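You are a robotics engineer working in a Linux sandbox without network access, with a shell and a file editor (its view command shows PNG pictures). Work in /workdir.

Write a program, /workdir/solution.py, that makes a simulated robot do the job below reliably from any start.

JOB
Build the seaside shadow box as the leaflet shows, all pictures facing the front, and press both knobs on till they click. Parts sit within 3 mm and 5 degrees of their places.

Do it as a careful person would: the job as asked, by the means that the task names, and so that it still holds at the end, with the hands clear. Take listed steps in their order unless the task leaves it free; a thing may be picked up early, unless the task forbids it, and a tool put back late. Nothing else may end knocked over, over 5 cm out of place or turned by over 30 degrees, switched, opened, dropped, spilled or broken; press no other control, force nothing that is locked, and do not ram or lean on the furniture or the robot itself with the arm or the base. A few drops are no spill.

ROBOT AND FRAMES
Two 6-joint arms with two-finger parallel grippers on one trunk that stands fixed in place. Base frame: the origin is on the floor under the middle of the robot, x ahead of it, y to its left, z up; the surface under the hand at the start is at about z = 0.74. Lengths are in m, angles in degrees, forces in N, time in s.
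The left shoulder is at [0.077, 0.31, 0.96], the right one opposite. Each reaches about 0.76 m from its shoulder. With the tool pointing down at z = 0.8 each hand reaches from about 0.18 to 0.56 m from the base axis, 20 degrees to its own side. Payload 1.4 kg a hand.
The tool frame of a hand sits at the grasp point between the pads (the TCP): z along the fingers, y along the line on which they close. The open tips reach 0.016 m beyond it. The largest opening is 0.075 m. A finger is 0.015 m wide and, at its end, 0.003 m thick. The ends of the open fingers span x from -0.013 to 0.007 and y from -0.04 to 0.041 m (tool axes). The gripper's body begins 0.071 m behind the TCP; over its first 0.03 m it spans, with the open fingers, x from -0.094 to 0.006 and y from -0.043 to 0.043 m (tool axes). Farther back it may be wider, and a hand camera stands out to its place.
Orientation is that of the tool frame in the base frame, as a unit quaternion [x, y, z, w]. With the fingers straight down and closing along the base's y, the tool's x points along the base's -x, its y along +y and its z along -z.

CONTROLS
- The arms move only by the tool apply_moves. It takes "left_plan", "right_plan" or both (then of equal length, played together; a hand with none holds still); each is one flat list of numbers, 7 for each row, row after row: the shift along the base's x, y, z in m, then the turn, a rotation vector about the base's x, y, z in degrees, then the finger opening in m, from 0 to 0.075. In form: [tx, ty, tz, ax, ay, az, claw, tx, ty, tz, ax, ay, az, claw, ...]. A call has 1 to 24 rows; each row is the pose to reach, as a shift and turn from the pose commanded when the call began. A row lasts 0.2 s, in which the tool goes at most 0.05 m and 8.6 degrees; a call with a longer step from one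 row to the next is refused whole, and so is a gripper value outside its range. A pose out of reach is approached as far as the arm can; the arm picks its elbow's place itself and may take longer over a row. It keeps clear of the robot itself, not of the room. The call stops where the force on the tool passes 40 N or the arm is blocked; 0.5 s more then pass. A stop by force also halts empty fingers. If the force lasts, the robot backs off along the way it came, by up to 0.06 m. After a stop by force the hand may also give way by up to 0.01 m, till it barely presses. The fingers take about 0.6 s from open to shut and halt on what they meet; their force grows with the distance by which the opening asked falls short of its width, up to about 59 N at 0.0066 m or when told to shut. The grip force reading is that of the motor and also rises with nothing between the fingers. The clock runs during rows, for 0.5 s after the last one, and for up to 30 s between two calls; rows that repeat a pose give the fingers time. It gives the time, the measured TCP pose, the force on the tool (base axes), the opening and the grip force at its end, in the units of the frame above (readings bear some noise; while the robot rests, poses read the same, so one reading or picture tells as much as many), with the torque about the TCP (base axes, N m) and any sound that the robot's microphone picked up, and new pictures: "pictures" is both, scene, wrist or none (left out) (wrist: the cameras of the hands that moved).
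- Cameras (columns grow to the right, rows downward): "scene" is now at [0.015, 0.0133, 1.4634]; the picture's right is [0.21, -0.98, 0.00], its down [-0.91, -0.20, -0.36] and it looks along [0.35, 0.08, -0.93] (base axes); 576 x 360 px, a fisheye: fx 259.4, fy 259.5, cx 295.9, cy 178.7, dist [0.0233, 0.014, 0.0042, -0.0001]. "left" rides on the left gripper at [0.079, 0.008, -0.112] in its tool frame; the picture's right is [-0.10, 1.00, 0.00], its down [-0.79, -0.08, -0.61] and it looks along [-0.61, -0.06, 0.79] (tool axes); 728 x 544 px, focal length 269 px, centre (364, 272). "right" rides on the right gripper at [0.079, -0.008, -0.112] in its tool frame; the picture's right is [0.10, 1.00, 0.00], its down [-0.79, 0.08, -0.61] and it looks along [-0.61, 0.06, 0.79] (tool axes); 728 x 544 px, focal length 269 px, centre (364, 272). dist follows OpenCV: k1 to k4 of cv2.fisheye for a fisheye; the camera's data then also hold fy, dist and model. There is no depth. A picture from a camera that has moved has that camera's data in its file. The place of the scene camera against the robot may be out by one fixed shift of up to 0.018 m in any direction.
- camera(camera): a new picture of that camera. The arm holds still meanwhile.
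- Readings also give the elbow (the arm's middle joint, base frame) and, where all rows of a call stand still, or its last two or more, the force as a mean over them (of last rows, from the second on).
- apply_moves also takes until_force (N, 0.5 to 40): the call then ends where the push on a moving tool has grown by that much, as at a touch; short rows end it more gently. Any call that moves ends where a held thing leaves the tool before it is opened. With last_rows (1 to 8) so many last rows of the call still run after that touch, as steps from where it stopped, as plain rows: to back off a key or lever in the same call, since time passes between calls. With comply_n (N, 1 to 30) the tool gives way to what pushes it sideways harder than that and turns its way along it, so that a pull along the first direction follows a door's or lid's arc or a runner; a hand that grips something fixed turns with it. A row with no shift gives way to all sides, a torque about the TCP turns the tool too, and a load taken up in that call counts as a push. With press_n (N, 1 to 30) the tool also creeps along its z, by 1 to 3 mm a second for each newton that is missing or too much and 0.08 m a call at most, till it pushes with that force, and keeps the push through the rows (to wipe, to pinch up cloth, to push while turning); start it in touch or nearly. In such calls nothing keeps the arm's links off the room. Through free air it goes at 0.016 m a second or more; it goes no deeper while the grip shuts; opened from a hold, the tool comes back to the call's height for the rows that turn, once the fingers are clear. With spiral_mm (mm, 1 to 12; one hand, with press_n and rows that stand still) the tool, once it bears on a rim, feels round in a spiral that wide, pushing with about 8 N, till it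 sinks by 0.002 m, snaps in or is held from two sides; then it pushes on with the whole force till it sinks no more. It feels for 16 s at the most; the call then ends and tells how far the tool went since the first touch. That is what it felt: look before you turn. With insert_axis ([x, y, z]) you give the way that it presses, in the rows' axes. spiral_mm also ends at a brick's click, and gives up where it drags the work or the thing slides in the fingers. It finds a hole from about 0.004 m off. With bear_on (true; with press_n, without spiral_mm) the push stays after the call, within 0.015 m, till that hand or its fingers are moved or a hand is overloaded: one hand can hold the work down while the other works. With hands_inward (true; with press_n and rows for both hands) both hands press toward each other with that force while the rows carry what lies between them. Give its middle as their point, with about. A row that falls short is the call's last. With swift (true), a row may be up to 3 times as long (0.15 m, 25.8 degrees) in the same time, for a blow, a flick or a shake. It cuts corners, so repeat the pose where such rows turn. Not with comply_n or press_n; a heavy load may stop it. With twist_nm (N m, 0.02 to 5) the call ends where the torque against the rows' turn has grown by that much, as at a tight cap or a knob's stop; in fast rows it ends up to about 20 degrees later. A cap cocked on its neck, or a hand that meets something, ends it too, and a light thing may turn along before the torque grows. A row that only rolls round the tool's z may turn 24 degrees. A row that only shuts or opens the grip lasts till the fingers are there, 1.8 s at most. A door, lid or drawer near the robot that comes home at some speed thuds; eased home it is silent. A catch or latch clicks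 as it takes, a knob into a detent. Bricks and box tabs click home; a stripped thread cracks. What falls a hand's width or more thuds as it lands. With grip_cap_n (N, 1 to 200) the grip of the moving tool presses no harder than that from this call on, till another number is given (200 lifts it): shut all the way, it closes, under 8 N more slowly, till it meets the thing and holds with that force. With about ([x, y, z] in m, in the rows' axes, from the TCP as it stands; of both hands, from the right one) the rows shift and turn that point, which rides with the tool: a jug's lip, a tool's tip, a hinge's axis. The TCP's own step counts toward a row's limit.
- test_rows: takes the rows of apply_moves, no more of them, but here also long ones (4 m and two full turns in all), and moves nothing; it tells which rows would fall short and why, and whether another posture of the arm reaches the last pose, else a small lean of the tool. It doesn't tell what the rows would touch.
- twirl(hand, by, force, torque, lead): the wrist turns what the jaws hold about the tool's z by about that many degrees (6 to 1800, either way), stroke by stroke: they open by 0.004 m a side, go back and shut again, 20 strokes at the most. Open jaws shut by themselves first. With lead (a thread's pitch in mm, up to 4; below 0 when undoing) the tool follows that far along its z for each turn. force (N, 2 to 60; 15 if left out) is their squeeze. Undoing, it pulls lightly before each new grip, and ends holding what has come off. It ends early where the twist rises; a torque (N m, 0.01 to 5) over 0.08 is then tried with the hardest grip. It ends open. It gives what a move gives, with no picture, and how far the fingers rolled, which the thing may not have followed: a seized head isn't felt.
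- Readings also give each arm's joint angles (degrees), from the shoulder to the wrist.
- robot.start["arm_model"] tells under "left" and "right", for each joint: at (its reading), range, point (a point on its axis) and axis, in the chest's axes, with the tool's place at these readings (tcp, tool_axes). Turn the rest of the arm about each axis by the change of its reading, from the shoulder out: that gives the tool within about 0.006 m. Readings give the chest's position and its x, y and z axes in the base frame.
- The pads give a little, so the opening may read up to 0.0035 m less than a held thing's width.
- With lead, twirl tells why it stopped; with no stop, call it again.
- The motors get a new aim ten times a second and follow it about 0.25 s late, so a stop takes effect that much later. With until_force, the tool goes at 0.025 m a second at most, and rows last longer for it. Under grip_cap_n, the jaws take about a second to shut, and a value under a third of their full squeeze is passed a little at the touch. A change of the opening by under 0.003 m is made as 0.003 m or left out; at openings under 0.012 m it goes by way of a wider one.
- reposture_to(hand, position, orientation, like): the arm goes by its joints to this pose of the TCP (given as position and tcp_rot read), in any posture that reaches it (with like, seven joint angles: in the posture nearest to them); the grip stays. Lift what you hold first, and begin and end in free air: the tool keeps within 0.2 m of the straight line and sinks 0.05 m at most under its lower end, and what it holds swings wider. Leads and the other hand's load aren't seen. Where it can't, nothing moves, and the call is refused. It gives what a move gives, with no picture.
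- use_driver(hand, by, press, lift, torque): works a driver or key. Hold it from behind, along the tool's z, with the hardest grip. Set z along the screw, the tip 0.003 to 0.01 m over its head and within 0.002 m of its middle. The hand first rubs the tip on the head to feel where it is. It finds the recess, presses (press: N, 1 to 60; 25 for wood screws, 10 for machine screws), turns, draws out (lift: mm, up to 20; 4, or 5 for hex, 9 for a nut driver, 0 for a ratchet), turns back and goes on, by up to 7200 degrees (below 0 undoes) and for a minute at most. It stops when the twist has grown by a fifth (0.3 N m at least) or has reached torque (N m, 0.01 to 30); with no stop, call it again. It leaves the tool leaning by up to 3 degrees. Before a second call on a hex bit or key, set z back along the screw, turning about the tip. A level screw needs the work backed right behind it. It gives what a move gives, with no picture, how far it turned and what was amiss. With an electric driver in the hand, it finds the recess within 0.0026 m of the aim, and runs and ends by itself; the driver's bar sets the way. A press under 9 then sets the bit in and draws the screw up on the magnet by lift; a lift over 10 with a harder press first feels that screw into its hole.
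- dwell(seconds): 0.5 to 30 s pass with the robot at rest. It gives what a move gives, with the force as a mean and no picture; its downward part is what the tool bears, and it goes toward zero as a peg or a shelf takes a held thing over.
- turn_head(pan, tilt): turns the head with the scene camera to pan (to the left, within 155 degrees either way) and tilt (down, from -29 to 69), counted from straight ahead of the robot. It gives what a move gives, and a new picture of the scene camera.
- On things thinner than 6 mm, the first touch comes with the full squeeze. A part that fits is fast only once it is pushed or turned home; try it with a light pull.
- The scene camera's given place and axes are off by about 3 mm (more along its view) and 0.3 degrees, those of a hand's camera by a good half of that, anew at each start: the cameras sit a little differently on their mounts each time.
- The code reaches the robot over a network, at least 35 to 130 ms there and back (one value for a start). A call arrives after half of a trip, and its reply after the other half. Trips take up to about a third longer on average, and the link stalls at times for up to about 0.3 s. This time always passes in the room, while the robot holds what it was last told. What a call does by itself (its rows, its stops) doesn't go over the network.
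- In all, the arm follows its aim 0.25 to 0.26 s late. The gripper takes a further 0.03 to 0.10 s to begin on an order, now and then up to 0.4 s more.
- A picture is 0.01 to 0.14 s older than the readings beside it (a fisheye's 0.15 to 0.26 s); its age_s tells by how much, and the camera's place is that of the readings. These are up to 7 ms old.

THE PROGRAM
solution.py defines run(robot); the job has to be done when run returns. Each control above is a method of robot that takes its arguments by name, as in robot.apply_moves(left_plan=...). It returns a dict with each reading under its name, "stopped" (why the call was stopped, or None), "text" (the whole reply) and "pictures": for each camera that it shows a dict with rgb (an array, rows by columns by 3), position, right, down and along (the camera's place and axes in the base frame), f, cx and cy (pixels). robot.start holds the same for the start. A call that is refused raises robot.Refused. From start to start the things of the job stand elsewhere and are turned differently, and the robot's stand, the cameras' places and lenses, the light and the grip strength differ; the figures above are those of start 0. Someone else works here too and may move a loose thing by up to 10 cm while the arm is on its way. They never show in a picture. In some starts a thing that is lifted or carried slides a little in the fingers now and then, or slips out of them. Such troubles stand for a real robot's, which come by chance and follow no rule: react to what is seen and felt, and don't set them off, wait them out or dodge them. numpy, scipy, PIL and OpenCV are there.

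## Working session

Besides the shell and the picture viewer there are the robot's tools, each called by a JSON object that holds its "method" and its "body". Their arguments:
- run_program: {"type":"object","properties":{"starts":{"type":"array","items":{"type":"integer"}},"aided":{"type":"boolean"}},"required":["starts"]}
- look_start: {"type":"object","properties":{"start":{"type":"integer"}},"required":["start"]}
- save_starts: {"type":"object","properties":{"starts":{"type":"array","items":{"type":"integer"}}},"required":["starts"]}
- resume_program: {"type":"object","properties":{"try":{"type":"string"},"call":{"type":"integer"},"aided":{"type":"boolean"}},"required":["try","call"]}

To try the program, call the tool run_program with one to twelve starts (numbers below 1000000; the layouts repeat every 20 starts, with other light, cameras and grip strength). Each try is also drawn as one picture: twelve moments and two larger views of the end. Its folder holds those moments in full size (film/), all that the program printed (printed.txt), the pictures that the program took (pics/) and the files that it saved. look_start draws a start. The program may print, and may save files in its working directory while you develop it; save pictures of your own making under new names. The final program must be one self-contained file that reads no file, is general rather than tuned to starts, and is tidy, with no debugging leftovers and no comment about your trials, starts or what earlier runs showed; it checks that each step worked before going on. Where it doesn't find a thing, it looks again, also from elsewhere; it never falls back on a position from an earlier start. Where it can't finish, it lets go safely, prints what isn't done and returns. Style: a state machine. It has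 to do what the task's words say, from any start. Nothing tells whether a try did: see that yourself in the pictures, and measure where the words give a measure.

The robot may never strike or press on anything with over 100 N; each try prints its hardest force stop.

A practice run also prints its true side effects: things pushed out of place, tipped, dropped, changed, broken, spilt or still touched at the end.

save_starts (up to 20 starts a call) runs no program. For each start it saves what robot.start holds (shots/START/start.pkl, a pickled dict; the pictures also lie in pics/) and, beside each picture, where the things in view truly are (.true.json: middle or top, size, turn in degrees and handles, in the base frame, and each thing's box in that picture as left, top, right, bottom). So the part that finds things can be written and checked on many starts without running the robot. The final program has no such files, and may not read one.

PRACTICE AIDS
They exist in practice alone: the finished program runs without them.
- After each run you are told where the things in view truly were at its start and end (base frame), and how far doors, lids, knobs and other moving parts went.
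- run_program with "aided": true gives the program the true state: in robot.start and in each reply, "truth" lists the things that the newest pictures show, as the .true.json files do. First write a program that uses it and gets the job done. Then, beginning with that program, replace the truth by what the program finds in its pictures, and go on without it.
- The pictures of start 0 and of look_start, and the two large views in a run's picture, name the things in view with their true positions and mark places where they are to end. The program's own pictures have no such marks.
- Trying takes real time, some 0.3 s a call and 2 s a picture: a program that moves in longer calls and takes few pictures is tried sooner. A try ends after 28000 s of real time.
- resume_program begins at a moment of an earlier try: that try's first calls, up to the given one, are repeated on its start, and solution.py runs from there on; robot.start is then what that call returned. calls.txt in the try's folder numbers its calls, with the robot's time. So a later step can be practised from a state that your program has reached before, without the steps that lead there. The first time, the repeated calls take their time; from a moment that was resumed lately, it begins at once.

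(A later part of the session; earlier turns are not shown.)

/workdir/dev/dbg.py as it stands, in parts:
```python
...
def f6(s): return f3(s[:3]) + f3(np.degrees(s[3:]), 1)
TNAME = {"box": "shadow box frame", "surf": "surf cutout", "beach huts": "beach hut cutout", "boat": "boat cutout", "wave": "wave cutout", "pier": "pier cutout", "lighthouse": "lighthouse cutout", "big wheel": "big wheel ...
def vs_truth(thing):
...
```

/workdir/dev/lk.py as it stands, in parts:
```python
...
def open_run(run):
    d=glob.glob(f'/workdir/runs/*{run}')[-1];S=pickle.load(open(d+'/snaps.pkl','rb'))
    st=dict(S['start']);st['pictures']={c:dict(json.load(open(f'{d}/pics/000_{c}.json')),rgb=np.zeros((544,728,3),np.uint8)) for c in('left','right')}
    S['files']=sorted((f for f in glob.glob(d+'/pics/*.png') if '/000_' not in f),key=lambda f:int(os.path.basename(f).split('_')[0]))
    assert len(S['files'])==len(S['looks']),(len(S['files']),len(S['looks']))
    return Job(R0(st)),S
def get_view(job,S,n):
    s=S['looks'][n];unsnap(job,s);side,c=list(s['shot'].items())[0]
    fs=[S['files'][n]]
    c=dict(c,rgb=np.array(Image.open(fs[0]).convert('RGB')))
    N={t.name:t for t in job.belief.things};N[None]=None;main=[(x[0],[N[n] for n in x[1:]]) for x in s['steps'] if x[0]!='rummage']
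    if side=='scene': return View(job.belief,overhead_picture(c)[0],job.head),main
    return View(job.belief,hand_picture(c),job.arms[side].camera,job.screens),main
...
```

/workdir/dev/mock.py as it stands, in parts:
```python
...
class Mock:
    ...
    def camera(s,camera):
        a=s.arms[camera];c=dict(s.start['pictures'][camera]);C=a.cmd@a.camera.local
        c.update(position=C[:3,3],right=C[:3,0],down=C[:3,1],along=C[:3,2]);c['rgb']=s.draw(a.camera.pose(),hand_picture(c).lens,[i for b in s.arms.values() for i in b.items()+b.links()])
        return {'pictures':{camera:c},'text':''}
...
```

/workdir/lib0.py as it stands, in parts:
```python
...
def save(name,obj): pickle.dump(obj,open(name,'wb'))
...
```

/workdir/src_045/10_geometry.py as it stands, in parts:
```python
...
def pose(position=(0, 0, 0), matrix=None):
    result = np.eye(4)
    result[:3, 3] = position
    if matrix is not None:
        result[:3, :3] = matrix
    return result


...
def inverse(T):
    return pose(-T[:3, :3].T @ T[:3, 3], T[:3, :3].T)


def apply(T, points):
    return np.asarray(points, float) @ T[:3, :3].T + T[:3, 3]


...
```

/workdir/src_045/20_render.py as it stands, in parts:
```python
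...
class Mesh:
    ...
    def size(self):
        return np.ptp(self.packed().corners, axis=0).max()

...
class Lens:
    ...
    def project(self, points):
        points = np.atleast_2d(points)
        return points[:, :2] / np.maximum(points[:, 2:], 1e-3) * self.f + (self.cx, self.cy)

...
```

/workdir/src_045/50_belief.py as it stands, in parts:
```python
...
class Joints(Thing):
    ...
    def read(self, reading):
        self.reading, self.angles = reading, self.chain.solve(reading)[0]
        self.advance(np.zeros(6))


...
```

```bash
cd /workdir; for d in runs/046_start*; do echo == $d; grep -E "DROP|FELL|GIVEUP" $d/log.txt | cut -c1-220 | awk '{ $2=""; print }' | sed "s/{'name': '[a-z ]*', //; s/'size': \[[^]]*\], //; s/'//g" | awk '{k=$0; sub(/^[0-9]+ +/,"",k); if (k!=p) print; p=k}' | grep -v "FELL.*None" | head -14; done
```

```text
== runs/046_start231
472  DROP top frame share 0.26 (0.375 -0.275 0.870)
477  FELL top frame centre: [0.369, -0.279, 0.767], yaw: 148.0, tilt: 5, foot_top_z: [0.747, 0.786]}
488  DROP top frame share 0.51 (0.384 -0.184 0.887)
494  FELL top frame centre: [0.381, -0.21, 0.761], yaw: 173.0, tilt: 4, foot_top_z: [0.742, 0.781]}
536  DROP front knob share 0.60 (0.421 -0.125 0.877)
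542  FELL front knob centre: [0.421, -0.195, 0.749], yaw: -172.0, tilt: 90, foot_top_z: [0.737, 0.761]}
554  DROP front knob share 0.54 (0.441 -0.088 0.883)
560  FELL front knob centre: [0.432, -0.126, 0.749], yaw: 162.0, tilt: 90, foot_top_z: [0.736, 0.762]}
613  FELL back knob centre: [0.396, 0.065, 0.859], yaw: -144.0, tilt: 0, foot_top_z: [0.851, 0.868]}
623  FELL back knob centre: [0.432, -0.126, 0.749], yaw: 162.0, tilt: 90, foot_top_z: [0.736, 0.762]}
636  FELL back knob centre: [0.396, 0.065, 0.859], yaw: -144.0, tilt: 0, foot_top_z: [0.851, 0.868]}
646  FELL back knob centre: [0.432, -0.126, 0.749], yaw: 162.0, tilt: 90, foot_top_z: [0.736, 0.762]}
658  FELL back knob centre: [0.396, 0.065, 0.859], yaw: -144.0, tilt: 0, foot_top_z: [0.851, 0.868]}
668  FELL back knob centre: [0.432, -0.126, 0.749], yaw: 162.0, tilt: 90, foot_top_z: [0.736, 0.762]}
== runs/046_start232
492  DROP top frame share 0.62 (0.381 -0.110 0.907)
498  FELL top frame centre: [0.388, -0.167, 0.764], yaw: 20.0, tilt: 6, foot_top_z: [0.74, 0.789]}
509  DROP top frame share 0.64 (0.392 -0.090 0.915)
515  FELL top frame centre: [0.401, -0.159, 0.759], yaw: -2.0, tilt: 4, foot_top_z: [0.74, 0.778]}
558  DROP front knob share 0.57 (0.477 -0.212 0.870)
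564  FELL front knob centre: [0.342, -0.309, 0.756], yaw: -92.0, tilt: 0, foot_top_z: [0.747, 0.764]}
576  DROP front knob share 0.28 (0.356 -0.276 0.830)
581  FELL front knob centre: [0.35, -0.283, 0.756], yaw: -62.0, tilt: 0, foot_top_z: [0.747, 0.764]}
628  DROP back knob share 0.46 (0.385 -0.283 0.843)
633  FELL back knob centre: [0.384, -0.306, 0.756], yaw: -67.0, tilt: 0, foot_top_z: [0.747, 0.764]}
646  DROP back knob share 0.10 (0.385 -0.305 0.795)
651  FELL back knob centre: [0.384, -0.306, 0.756], yaw: -67.0, tilt: 0, foot_top_z: [0.747, 0.764]}
== runs/046_start233
469  DROP top frame share 0.76 (0.336 0.010 0.907)
475  FELL top frame centre: [0.336, -0.023, 0.858], yaw: 83.0, tilt: 1, foot_top_z: [0.843, 0.873]}
508  GIVEUP top frame centre: [0.373, 0.003, 0.844], yaw: 43.0, tilt: 21, foot_top_z: [0.805, 0.883]}
== runs/046_start234
478  DROP top frame share 0.82 (0.375 -0.116 0.903)
484  FELL top frame centre: [0.352, -0.166, 0.805], yaw: -163.0, tilt: 73, foot_top_z: [0.741, 0.87]}
557  GIVEUP top frame centre: [0.352, -0.166, 0.805], yaw: -163.0, tilt: 73, foot_top_z: [0.741, 0.87]}
== runs/046_start235
477  DROP top frame share 0.14 (0.373 -0.245 0.808)
483  FELL top frame centre: [0.373, -0.243, 0.761], yaw: -8.0, tilt: 0, foot_top_z: [0.747, 0.775]}
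494  DROP top frame share 0.50 (0.402 -0.168 0.886)
500  FELL top frame centre: [0.395, -0.191, 0.761], yaw: 13.0, tilt: 0, foot_top_z: [0.747, 0.775]}
539  DROP front knob share 0.69 (0.488 -0.044 0.885)
545  FELL front knob centre: [0.502, -0.066, 0.748], yaw: 91.0, tilt: 0, foot_top_z: [0.74, 0.757]}
565  DROP front knob share 0.29 (0.440 -0.346 0.818)
571  FELL front knob centre: [0.416, -0.378, 0.765], yaw: -14.0, tilt: 0, foot_top_z: [0.756, 0.773]}
664  FELL front knob centre: [0.367, 0.063, 0.86], yaw: -25.0, tilt: 90, foot_top_z: [0.85, 0.87]}
681  GIVEUP front knob centre: [0.367, 0.063, 0.86], yaw: -25.0, tilt: 90, foot_top_z: [0.85, 0.87]}
695  DROP back knob share 0.25 (0.475 -0.073 0.865)
701  FELL back knob centre: [0.367, 0.063, 0.86], yaw: -25.0, tilt: 90, foot_top_z: [0.85, 0.87]}
808  GIVEUP back knob centre: [0.367, 0.063, 0.86], yaw: -25.0, tilt: 90, foot_top_z: [0.85, 0.87]}
== runs/046_start236
462  DROP top frame share 0.66 (0.385 -0.133 0.896)
468  FELL top frame centre: [0.343, -0.186, 0.759], yaw: -2.0, tilt: 4, foot_top_z: [0.74, 0.777]}
478  DROP top frame share 0.36 (0.345 -0.184 0.899)
484  FELL top frame centre: [0.338, -0.186, 0.759], yaw: -2.0, tilt: 4, foot_top_z: [0.74, 0.777]}
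523  DROP front knob share 0.13 (0.428 -0.449 0.795)
528  FELL front knob centre: [0.426, -0.451, 0.756], yaw: -111.0, tilt: 0, foot_top_z: [0.747, 0.764]}
539  DROP front knob share 0.41 (0.502 -0.264 0.834)
545  FELL front knob centre: [0.499, -0.275, 0.756], yaw: -85.0, tilt: 0, foot_top_z: [0.747, 0.764]}
591  DROP back knob share 0.52 (0.425 -0.277 0.851)
597  FELL back knob centre: [0.42, -0.32, 0.756], yaw: 89.0, tilt: 0, foot_top_z: [0.747, 0.764]}
609  DROP back knob share 0.45 (0.392 -0.230 0.841)
615  FELL back knob centre: [0.396, -0.179, 0.748], yaw: 47.0, tilt: 0, foot_top_z: [0.74, 0.757]}
== runs/046_start237
472  DROP top frame share 0.59 (0.393 -0.223 0.896)
478  FELL top frame centre: [0.384, -0.249, 0.764], yaw: -129.0, tilt: 6, foot_top_z: [0.74, 0.788]}
489  DROP top frame share 0.82 (0.384 -0.120 0.889)
495  FELL top frame centre: [0.452, -0.2, 0.754], yaw: -146.0, tilt: 180, foot_top_z: [0.74, 0.768]}
527  GIVEUP top frame centre: [0.452, -0.2, 0.754], yaw: -146.0, tilt: 180, foot_top_z: [0.74, 0.768]}
== runs/046_start238
440  DROP top frame share 0.22 (0.288 -0.325 0.843)
445  FELL top frame centre: [0.288, -0.324, 0.767], yaw: -166.0, tilt: 5, foot_top_z: [0.747, 0.786]}
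456  DROP top frame share 0.66 (0.372 -0.175 0.889)
462  FELL top frame centre: [0.369, -0.205, 0.765], yaw: -175.0, tilt: 10, foot_top_z: [0.74, 0.789]}
497  DROP front knob share 0.22 (0.347 -0.425 0.808)
503  FELL front knob centre: [0.344, -0.452, 0.756], yaw: 111.0, tilt: 0, foot_top_z: [0.747, 0.764]}
513  DROP front knob share 0.22 (0.352 -0.398 0.809)
518  FELL front knob centre: [0.342, -0.369, 0.757], yaw: -154.0, tilt: 90, foot_top_z: [0.744, 0.769]}
594  GIVEUP front knob centre: [0.34, -0.374, 0.757], yaw: 32.0, tilt: 90, foot_top_z: [0.746, 0.767]}
605  DROP back knob share 0.30 (0.476 -0.384 0.819)
611  FELL back knob centre: [0.34, -0.374, 0.757], yaw: 32.0, tilt: 90, foot_top_z: [0.746, 0.767]}
624  DROP back knob share 0.24 (0.485 -0.366 0.806)
630  FELL back knob centre: [0.34, -0.374, 0.757], yaw: 32.0, tilt: 90, foot_top_z: [0.746, 0.767]}
663  GIVEUP back knob centre: [0.34, -0.374, 0.757], yaw: 32.0, tilt: 90, foot_top_z: [0.746, 0.767]}
== runs/046_start239
494  DROP top frame share 0.31 (0.374 -0.161 0.903)
500  FELL top frame centre: [0.372, -0.152, 0.761], yaw: 173.0, tilt: 4, foot_top_z: [0.74, 0.782]}
511  DROP top frame share 0.59 (0.383 -0.102 0.907)
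517  FELL top frame centre: [0.377, -0.118, 0.816], yaw: -168.0, tilt: 35, foot_top_z: [0.747, 0.884]}
534  GIVEUP top frame centre: [0.373, -0.101, 0.806], yaw: -180.0, tilt: 53, foot_top_z: [0.747, 0.864]}
== runs/046_start240
496  DROP top frame share 0.54 (0.333 -0.290 0.920)
501  FELL top frame centre: [0.324, -0.318, 0.767], yaw: 154.0, tilt: 5, foot_top_z: [0.747, 0.786]}
513  DROP top frame share 0.83 (0.350 -0.120 0.891)
519  FELL top frame centre: [0.339, -0.146, 0.804], yaw: -157.0, tilt: 76, foot_top_z: [0.74, 0.869]}
537  FELL top frame centre: [0.339, -0.145, 0.804], yaw: -155.0, tilt: 76, foot_top_z: [0.74, 0.869]}
554  GIVEUP top frame centre: [0.339, -0.145, 0.804], yaw: -155.0, tilt: 76, foot_top_z: [0.74, 0.869]}
```

```bash
cd /workdir; grep -n "def lid_mesh" -A16 src/40_parts.py; grep -n "def box_mesh" -A24 src/40_parts.py; sed -n 60,203p src/55_view.py; cat dev/fin.py
```

```text
198:def lid_mesh():
199-    mesh, top = Mesh(), LID_THICKNESS
200-    for s in (-1, 1):
201-        mesh.block((-88, 88), (44 * s, 62 * s), (0, top), WALNUT, WALNUT_TOP)
202-        mesh.block((68 * s, 88 * s), (-44, 44), (0, top), WALNUT, WALNUT_TOP)
203-        mesh.block((70 * s, 83.3 * s), (-7, 7), (top, 17), WALNUT)
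204-    for x, y in PINS:
205-        mesh.face([(*corner, top + 0.05) for corner in disc(x, y, 3.5)], (50, 34, 24), (0, 0, 1))
206-    return mesh.block((-83, 83), (-7, 7), (17, 27.3), WALNUT, WALNUT_TOP)
207-
208-
209-def knob_mesh():
210-    return Mesh().drum(0, 0, (0, 14.3), (9, 9), RED, False).drum(0, 0, (14.3, 17), (9, 6.6), (195, 52, 54))
211-
212-
213-def leaflet_mesh():
214-    """The leaflet on its easel, with its title and pictures as plain patches."""
175:def box_mesh():
176-    mesh, post = Mesh().block((-88, 88), (-62, 62), (0, FLOOR_TOP), WALNUT, SAND), post_mesh()
177-    mesh.face([(x, -62.1, z) for x, z in rectangle(-28, 28, 1, 11)], (190, 145, 50), (0, -1, 0))
178-    for x, y in rectangle(-1, 1, -1, 1):
179-        mesh.add(post, pose((88 * x * MM, 62 * y * MM, 0), np.diag([x, y, 1.0])))
180-    for x, y in PINS:
181-        mesh.drum(x, y, (POST_TOP, PIN_TOP - 2), (3, 3), BEECH, False)
182-        mesh.drum(x, y, (PIN_TOP - 2, PIN_TOP), (3, 1.8), BEECH)
183-    for name, (_, length, _, (x, y), _, _) in CUTOUTS.items():
184-        add_socket(mesh, x, y, FLOOR_TOP, length, SOCKET_DEPTH,
185-                   (205, 185, 130) if name in ("surf", "beach huts") else SEA, (120, 105, 80))
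186-    return mesh
187-
188-
189-def board_mesh(holders, rails=()):
190-    mesh = Mesh().block((-140, 140), (-140, 140), (0, BOARD_TOP), CHARCOAL, SLATE)
191-    for (x, y), length, depth in holders:
192-        add_socket(mesh, x, y, BOARD_TOP, length, depth, BEECH, CHARCOAL)
193-    for x in rails:
194-        mesh.block((x - 4, x + 4), (-100, -20), (BOARD_TOP, 15.5), BEECH)
195-    return mesh
196-
197-
198-def lid_mesh():
199-    mesh, top = Mesh(), LID_THICKNESS
            self.fields[shrink] = np.dstack([direction_field(real) * damping[..., None], screening])
        return self.fields[shrink]

    def slide(self, things, move, reach, shrink):
        """Draws the things, after a move, and slides the drawing over the picture by up to reach pixels.

        Gives the best score, the shift in pixels, and the middle of the things' edges in the
        camera's frame; or None if they are not in view.
        """
        lens, camera = self.picture.level(shrink)[0], self.camera.pose()
        items = [(thing.mesh, move @ thing.pose()) for thing in things]
        window = window_round(items, camera, lens, 3)
        if window is None:
            return None
        crop = lens.cropped(*window)
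        colour, owner, nearness = render(items, camera, crop, ground=self.ground)
        own = (owner >= 0).astype(np.uint8)
        template = direction_field(features(colour)) * cv2.dilate(own, disc_kernel(1))[..., None]
        weight = (template ** 2).sum(2)
        v, u = np.nonzero((weight > 0.3) & (own > 0))
        if len(u) < 8:
            return None
        r, (x0, y0, x1, y1) = int(np.ceil(reach / shrink)), window
        area = np.pad(self.field(shrink), ((r, r), (r, r), (0, 0)))[y0:y1 + 2 * r, x0:x1 + 2 * r]
        area *= area[..., 6:] < BEHIND * nearness[v, u].mean()
        scores = sum(cv2.matchTemplate(area[..., k:k + 3].copy(), template[..., k:k + 3].copy(), cv2.TM_CCORR)
                     for k in (0, 3))
        _, best, _, place = cv2.minMaxLoc(scores / weight.sum())
        middle = crop.rays([[u.mean(), v.mean()]])[0] / nearness[v, u].mean()
        return best, (np.array(place) - r) * float(shrink), middle

    def span(self, thing, place):
        """The thing's size in the picture, in pixels, if it were at a pose."""
        return thing.mesh.size() * self.picture.lens.f / gap(place, self.camera.pose())[0]

    def rough_step(self, things, axis):
        """A first step that lays the things roughly on the picture, by a turn about an axis and a shift."""
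        lens, camera, place = self.picture.lens, self.camera.pose(), things[0].pose()
        moves = self.belief.slopes_from(self.camera, things[0])
        turning = axis @ camera[:3, :3] @ moves[3:]
        count = int(np.degrees(np.sqrt(turning @ self.belief.spread @ turning)))
        reach, shrink = min(3 * self.doubt(things[0]), 90), 2 if self.span(things[0], place) > 180 else 1
        best, step = -np.inf, np.zeros(len(turning))
        for angle in np.radians(2.5) * np.arange(-count, count + 1):
            spin = pose(place[:3, 3], rotation(axis * angle)) @ shift(*-place[:3, 3])
            found = self.slide(things, spin, reach, shrink)
            if found and found[0] > best:
                best, pixels, middle = found
                before = apply(inverse(spin @ camera) @ camera, middle)
                rows = np.vstack([pixel_slopes(before, np.eye(2), lens.f) @ moves, turning])
                surprise = np.r_[(lens.project(middle) - lens.project(before))[0] + pixels, angle]
                step = self.belief.gain(rows, (0.7, 0.7, np.radians(0.7))) @ surprise
        return step

    def study(self, things, others=(), doubt=None, axis=None):
        """Fits the belief to the things' edges, the first thing being the main one. Gives each thing's Match.

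        doubt is how many pixels that thing may be off, and axis the one about which it may be turned the most.
        """
        belief, matches = self.belief, {thing: Match() for thing in things}
        things = [thing for thing in things if len(self.corners(thing))]
        if not things:
            return matches
        before, prior = belief.state(), np.linalg.inv(belief.spread)
        step, information = np.zeros(len(prior)), 0
        if doubt is None:
            doubt = self.doubt(things[0])
            if doubt > 3.5:
                step = self.rough_step(things, self.camera.pose()[:3, 2] if axis is None else axis)
        levels = [(2, 4), (1, 3), (1, 2)]
        if self.span(things[0], things[0].pose()) < 120:
            levels = [(1, 4), (1, 3), (1, 2)]
        elif doubt > 2.5:
            levels = [(4, 4), (2, 4), (2, 3), (1, 3), (1, 2)]
        for shrink, reach in levels:
            belief.restore(before)
            belief.advance(step)
            camera = self.camera.pose()
            edges = Edges(self.picture, camera, [thing.item() for thing in things],
                          [thing.item() for thing in others], self.screens(), shrink, reach)
            if not edges.count:
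                continue
            maps = np.array([belief.slopes_from(self.camera, thing) for thing in things])
            blurs = [self.blur(thing) for thing in things]
            result = edges.solve(maps, blurs, prior, step, [True] * len(things))
            if (shrink, reach) == levels[-1]:
                matches.update({thing: Match(result[2][edges.item == k]) for k, thing in enumerate(things)})
                result = edges.solve(maps, blurs, prior, step, [matches[thing].seen for thing in things])
                information = result[1]
            step = result[0]
        belief.restore(before)
        if any(match.seen for match in matches.values()):
            belief.advance(step)
            belief.spread = np.linalg.inv(prior + information)
        return matches

    def blur(self, thing):
        """The spread of a thing's pose that one picture leaves, for faults of the lens and of the model.

        The size of a small thing's outline tells little of its distance.
        """
        place = inverse(self.camera.pose()) @ thing.pose()
        root = adjoint(place) * sigmas(0.1 + 0.25 * np.linalg.norm(place[:3, 3]) / self.picture.lens.f / MM, 0.08)
        away = np.r_[place[:3, 3] * (6 * MM / thing.mesh.size()) ** 2, 0, 0, 0]
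        return root @ root.T + np.outer(away, away)

    def on_level(self, pixels, z):
        """Where the rays through the pixels meet a height."""
        camera = self.camera.pose()
        rays = self.picture.lens.rays(pixels) @ camera[:3, :3].T
        return camera[:3, 3] + rays * ((z - camera[2, 3]) / np.minimum(rays[:, 2], -0.05))[:, None]

    def slid(self, things, guess, distance, shrink):
        """The best match of the things when the first is slid over its level from a guess: score and pose."""
        camera, lens = self.camera.pose(), self.picture.lens
        reach = min(distance * lens.f / gap(guess, camera)[0], 120)
        found = self.slide(things, guess @ inverse(things[0].pose()), reach, shrink)
        if not found:
            return -1.0, guess
        middle = apply(camera, found[2])
        return found[0], shift(*self.on_level(lens.project(found[2]) + found[1], middle[2])[0] - middle) @ guess

    def search(self, things, guesses, distance, sigma, others=(), keep=4):
        """Seeks the first thing, with those riding on it, within a distance of the guessed poses.

        If it is found the belief takes it in. Gives its Match.
        """
        belief, thing = self.belief, things[0]
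        span = self.span(thing, guesses[0]) if guesses else 0
        shrink = 4 if span > 200 else 2 if span > 50 else 1
        ranked = sorted((self.slid(things, guess, distance, shrink) for guess in guesses), key=lambda pair: -pair[0])
        ranked = sorted((self.slid(things, guess, 0.02, max(shrink // 2, 1)) for _, guess in ranked[:3 * keep]),
                        key=lambda pair: -pair[0])
        before = belief.state()
        best = 0, Match(), before
        for guess in distinct([guess for _, guess in ranked], keep):
            belief.restore(before)
            belief.put(thing, None, guess, sigma)
            matches = self.study(things, others, doubt=3 if shrink > 2 else 0)
            if witnessed(matches, thing).seen and overall(matches) > best[0]:
                best = overall(matches), witnessed(matches, thing), belief.state()
        belief.restore(best[2])
        return best[1]

"""final truth of each part against its seat (aided runs)"""
import sys
src=open('/workdir/dev/lk.py').read().split("if __name__")[0]
exec(src);exec(_d[_d.index('TNAME ='):_d.index('def vs_truth')])
for run in sys.argv[1:]:
    job,S=open_run(run);print('==',run)
    last={}
    for s in S['looks']:
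        T={}
        for t in s['truth'] or []: T.setdefault(t['name'],[]).append(t)
        if 'shadow box frame' not in T: continue
        unsnap(job,s);b=T['shadow box frame'][0];B=job.kit.box.pose()
        yaw=heading(B)+wrap(b['yaw']-heading(B),180);Bt=shift(*b['centre'][:2],TABLE_Z)@turn('z',yaw)
        for p in job.kit.parts:
            if p not in job.todo and TNAME.get(p.name,p.name) in T:
                k=p.mesh.packed().corners;c=apply(p.seat,(k.min(0)+k.max(0))/2)
                e=min(((apply(inverse(Bt),t['centre'])-c)*1000 for t in T[TNAME.get(p.name,p.name)]),key=np.linalg.norm)
                t=min(T[TNAME.get(p.name,p.name)],key=lambda t:np.linalg.norm(apply(inverse(Bt),t['centre'])-c))
                if np.linalg.norm(e)<30: last.setdefault(p.name,[]).append(np.r_[e,t['tilt']])
    for n,v in last.items(): v=np.array(v);print('%-17s'%n,v[-1].round(1),'mean',v.mean(0).round(1),'max tilt',v[:,3].max())
print(t)
```

```bash
cd /workdir; ls runs/046_start234/film; python3 - <<'E'
from PIL import Image
import glob
ims=[]
for s in (233,234,237,239,240,238):
    f=sorted(glob.glob(f'runs/046_start{s}/film/*'))[-1]; im=Image.open(f).convert('RGB'); print(f,im.size); ims.append(im.resize((640,int(640*im.size[1]/im.size[0]))))
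h=ims[0].size[1];M=Image.new('RGB',(1920,2*h))
for k,im in enumerate(ims): M.paste(im,(640*(k%3),h*(k//3)))
M.save('v/a.png')
E
```

```text
00_0s.png
01_50s.png
02_145s.png
03_238s.png
04_466s.png
05_720s.png
06_994s.png
07_1003s.png
08_1077s.png
09_1115s.png
10_1157s.png
11_1193s.png
runs/046_start233/film/11_1083s.png (640, 400)
runs/046_start234/film/11_1193s.png (640, 400)
runs/046_start237/film/11_1123s.png (640, 400)
runs/046_start239/film/11_1053s.png (640, 400)
runs/046_start240/film/11_1155s.png (640, 400)
runs/046_start238/film/11_1308s.png (640, 400)
```

View /workdir/v/a.png

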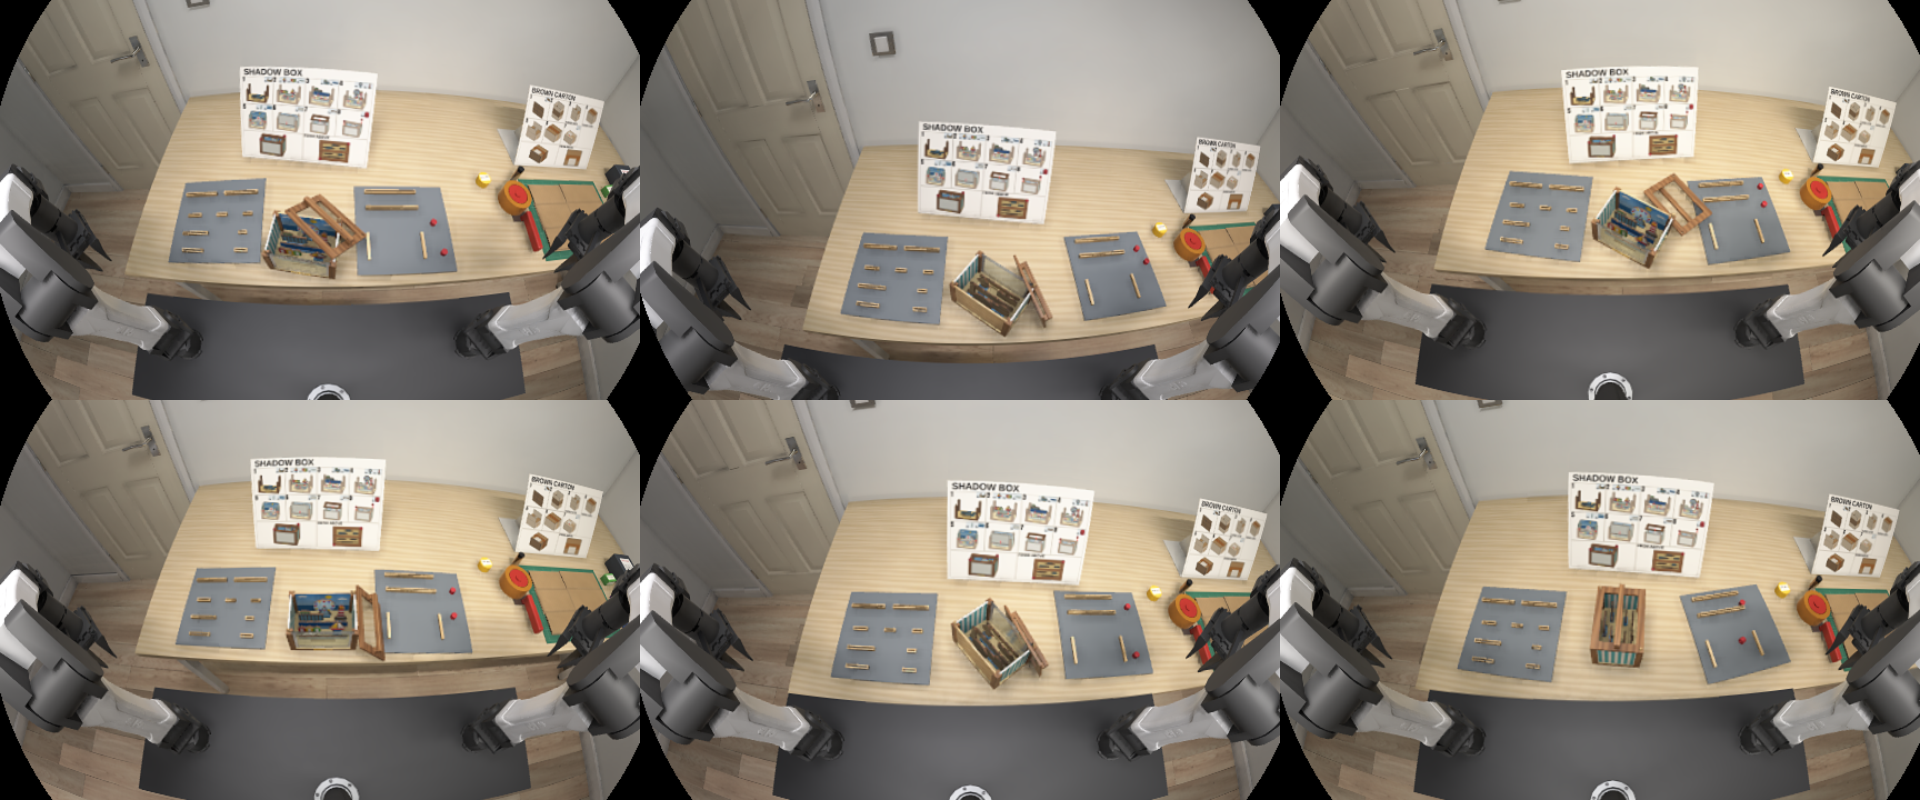

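```bash
cd /workdir; cat > /tmp/kn.py <<'E'
exec(open('/workdir/dev/lk.py').read().split("if __name__")[0])
tiles=[]
for run in ('046_start231','046_start238','046_start235'):
    job,S=open_run(run);c=[]
    for n,s in enumerate(S['looks']):
        if 'scene' in s['shot']: continue
        for t in s['truth'] or []:
            if t['name']=='corner knob' and t['tilt']>45:
                v,_=get_view(job,S,n);p=apply(inverse(v.camera.pose()),np.array(t['centre']));px=v.picture.lens.project(p[None])[0]
                if 40<px[0]<688 and 40<px[1]<504: c.append((n,np.linalg.norm(p),px,v.picture.rgb))
    print(run,len(c))
    for n,d,px,rgb in c[::max(1,len(c)//16)][:16]:
        x,y=map(int,px);im=cv2.resize(rgb[y-36:y+36,x-36:x+36],(216,216),interpolation=cv2.INTER_CUBIC).copy();cv2.putText(im,'%s#%d %.2f'%(run[-3:],n,d),(3,14),0,0.5,(255,255,0),1);tiles.append(im)
while len(tiles)%8: tiles.append(tiles[0]*0)
Image.fromarray(np.vstack([np.hstack(tiles[k:k+8]) for k in range(0,len(tiles),8)])).save('v/a.png')
print(t)
E
python3 /tmp/kn.py; sed -n 1,75p src/20_render.py
```

```text
046_start231 20
046_start238 21
046_start235 16
{'name': 'cutout board', 'centre': [0.481, 0.265, 0.75], 'size': [0.28, 0.28, 0.02], 'yaw': -87.0, 'tilt': 0, 'foot_top_z': [0.74, 0.759]}
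# ---------------------------------------------------------------------------
# Meshes and a small renderer
# ---------------------------------------------------------------------------
class Mesh:
    """Convex, flat-coloured faces, and the boxes that bound them. Sizes are given in mm and kept in m."""

    def __init__(self):
        self.faces, self.colours, self.normals, self.shades, self.solids = [], [], [], [], []

    def fill(self, corners):
        low, high = np.min(corners, 0) * MM, np.max(corners, 0) * MM
        self.solids.append((shift(*(low + high) / 2), (high - low) / 2))
        return self

    def face(self, corners, colour, outward, shade=None):
        corners = np.array(corners, float) * MM
        normal = np.cross(corners - corners.mean(0), np.roll(corners, -1, 0) - corners.mean(0)).sum(0)
        size = np.linalg.norm(normal)
        if size > 1e-12:
            self.faces.append(corners)
            self.normals.append(normal / size * (1 if normal @ outward >= 0 else -1))
            self.colours.append(colour)
            self.shades.append(np.nan if shade is None else shade)
        return self

    def loft(self, first, second, colour, ends=(True, True)):
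        """The convex solid between two rings of corners. An end may have a colour of its own."""
        first, second = np.array(first, float), np.array(second, float)
        middle = (first.mean(0) + second.mean(0)) / 2
        for k in range(len(first)):
            quad = np.array([first[k - 1], first[k], second[k], second[k - 1]])
            self.face(quad, colour, quad.mean(0) - middle)
        for ring, end in zip((first, second), ends):
            if end:
                self.face(ring, colour if end is True else end, ring.mean(0) - middle)
        return self.fill(np.vstack([first, second]))

    def block(self, xs, ys, zs, colour, top=True):
        ring = [(xs[0], ys[0]), (xs[1], ys[0]), (xs[1], ys[1]), (xs[0], ys[1])]
        return self.loft([(x, y, zs[0]) for x, y in ring], [(x, y, zs[1]) for x, y in ring], colour, (True, top))

    def drum(self, x, y, zs, radii, colour, top=True):
        rings = [[(x + u, y + v, z) for u, v in disc(0, 0, r)] for z, r in zip(zs, radii)]
        return self.loft(*rings, colour, (False, top))

    def add(self, other, T=np.eye(4)):
        self.faces += [apply(T, face) for face in other.faces]
        self.normals += [T[:3, :3] @ normal for normal in other.normals]
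        self.colours += other.colours
        self.shades += other.shades
        self.solids += [(T @ middle, half) for middle, half in other.solids]
        return self

    def skin(self, spacing=0.016):
        """Points on the outsides of the bounding boxes."""
        points = []
        for middle, half in self.solids:
            grid = np.stack(np.meshgrid(*(np.linspace(-h, h, 2 + int(2 * h / spacing)) for h in half)), -1)
            points.append(apply(middle, grid[(np.abs(grid) > half - 1e-9).sum(-1) >= 2]))
        return np.vstack(points)

    def footprint(self):
        """The corners of the rectangle on which the mesh stands."""
        low, high = self.packed().corners.min(0), self.corners.max(0)
        return np.array([(low[0], low[1], 0), (high[0], low[1], 0), (high[0], high[1], 0), (low[0], high[1], 0)])

    def size(self):
        return np.ptp(self.packed().corners, axis=0).max()

    def packed(self):
        if getattr(self, "count", None) != len(self.faces):
            self.count = len(self.faces)
            self.corners = np.vstack(self.faces)
            self.starts = np.cumsum([0] + [len(face) for face in self.faces])
            self.table = np.array(self.normals), np.array(self.colours, float), np.array(self.shades)
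```

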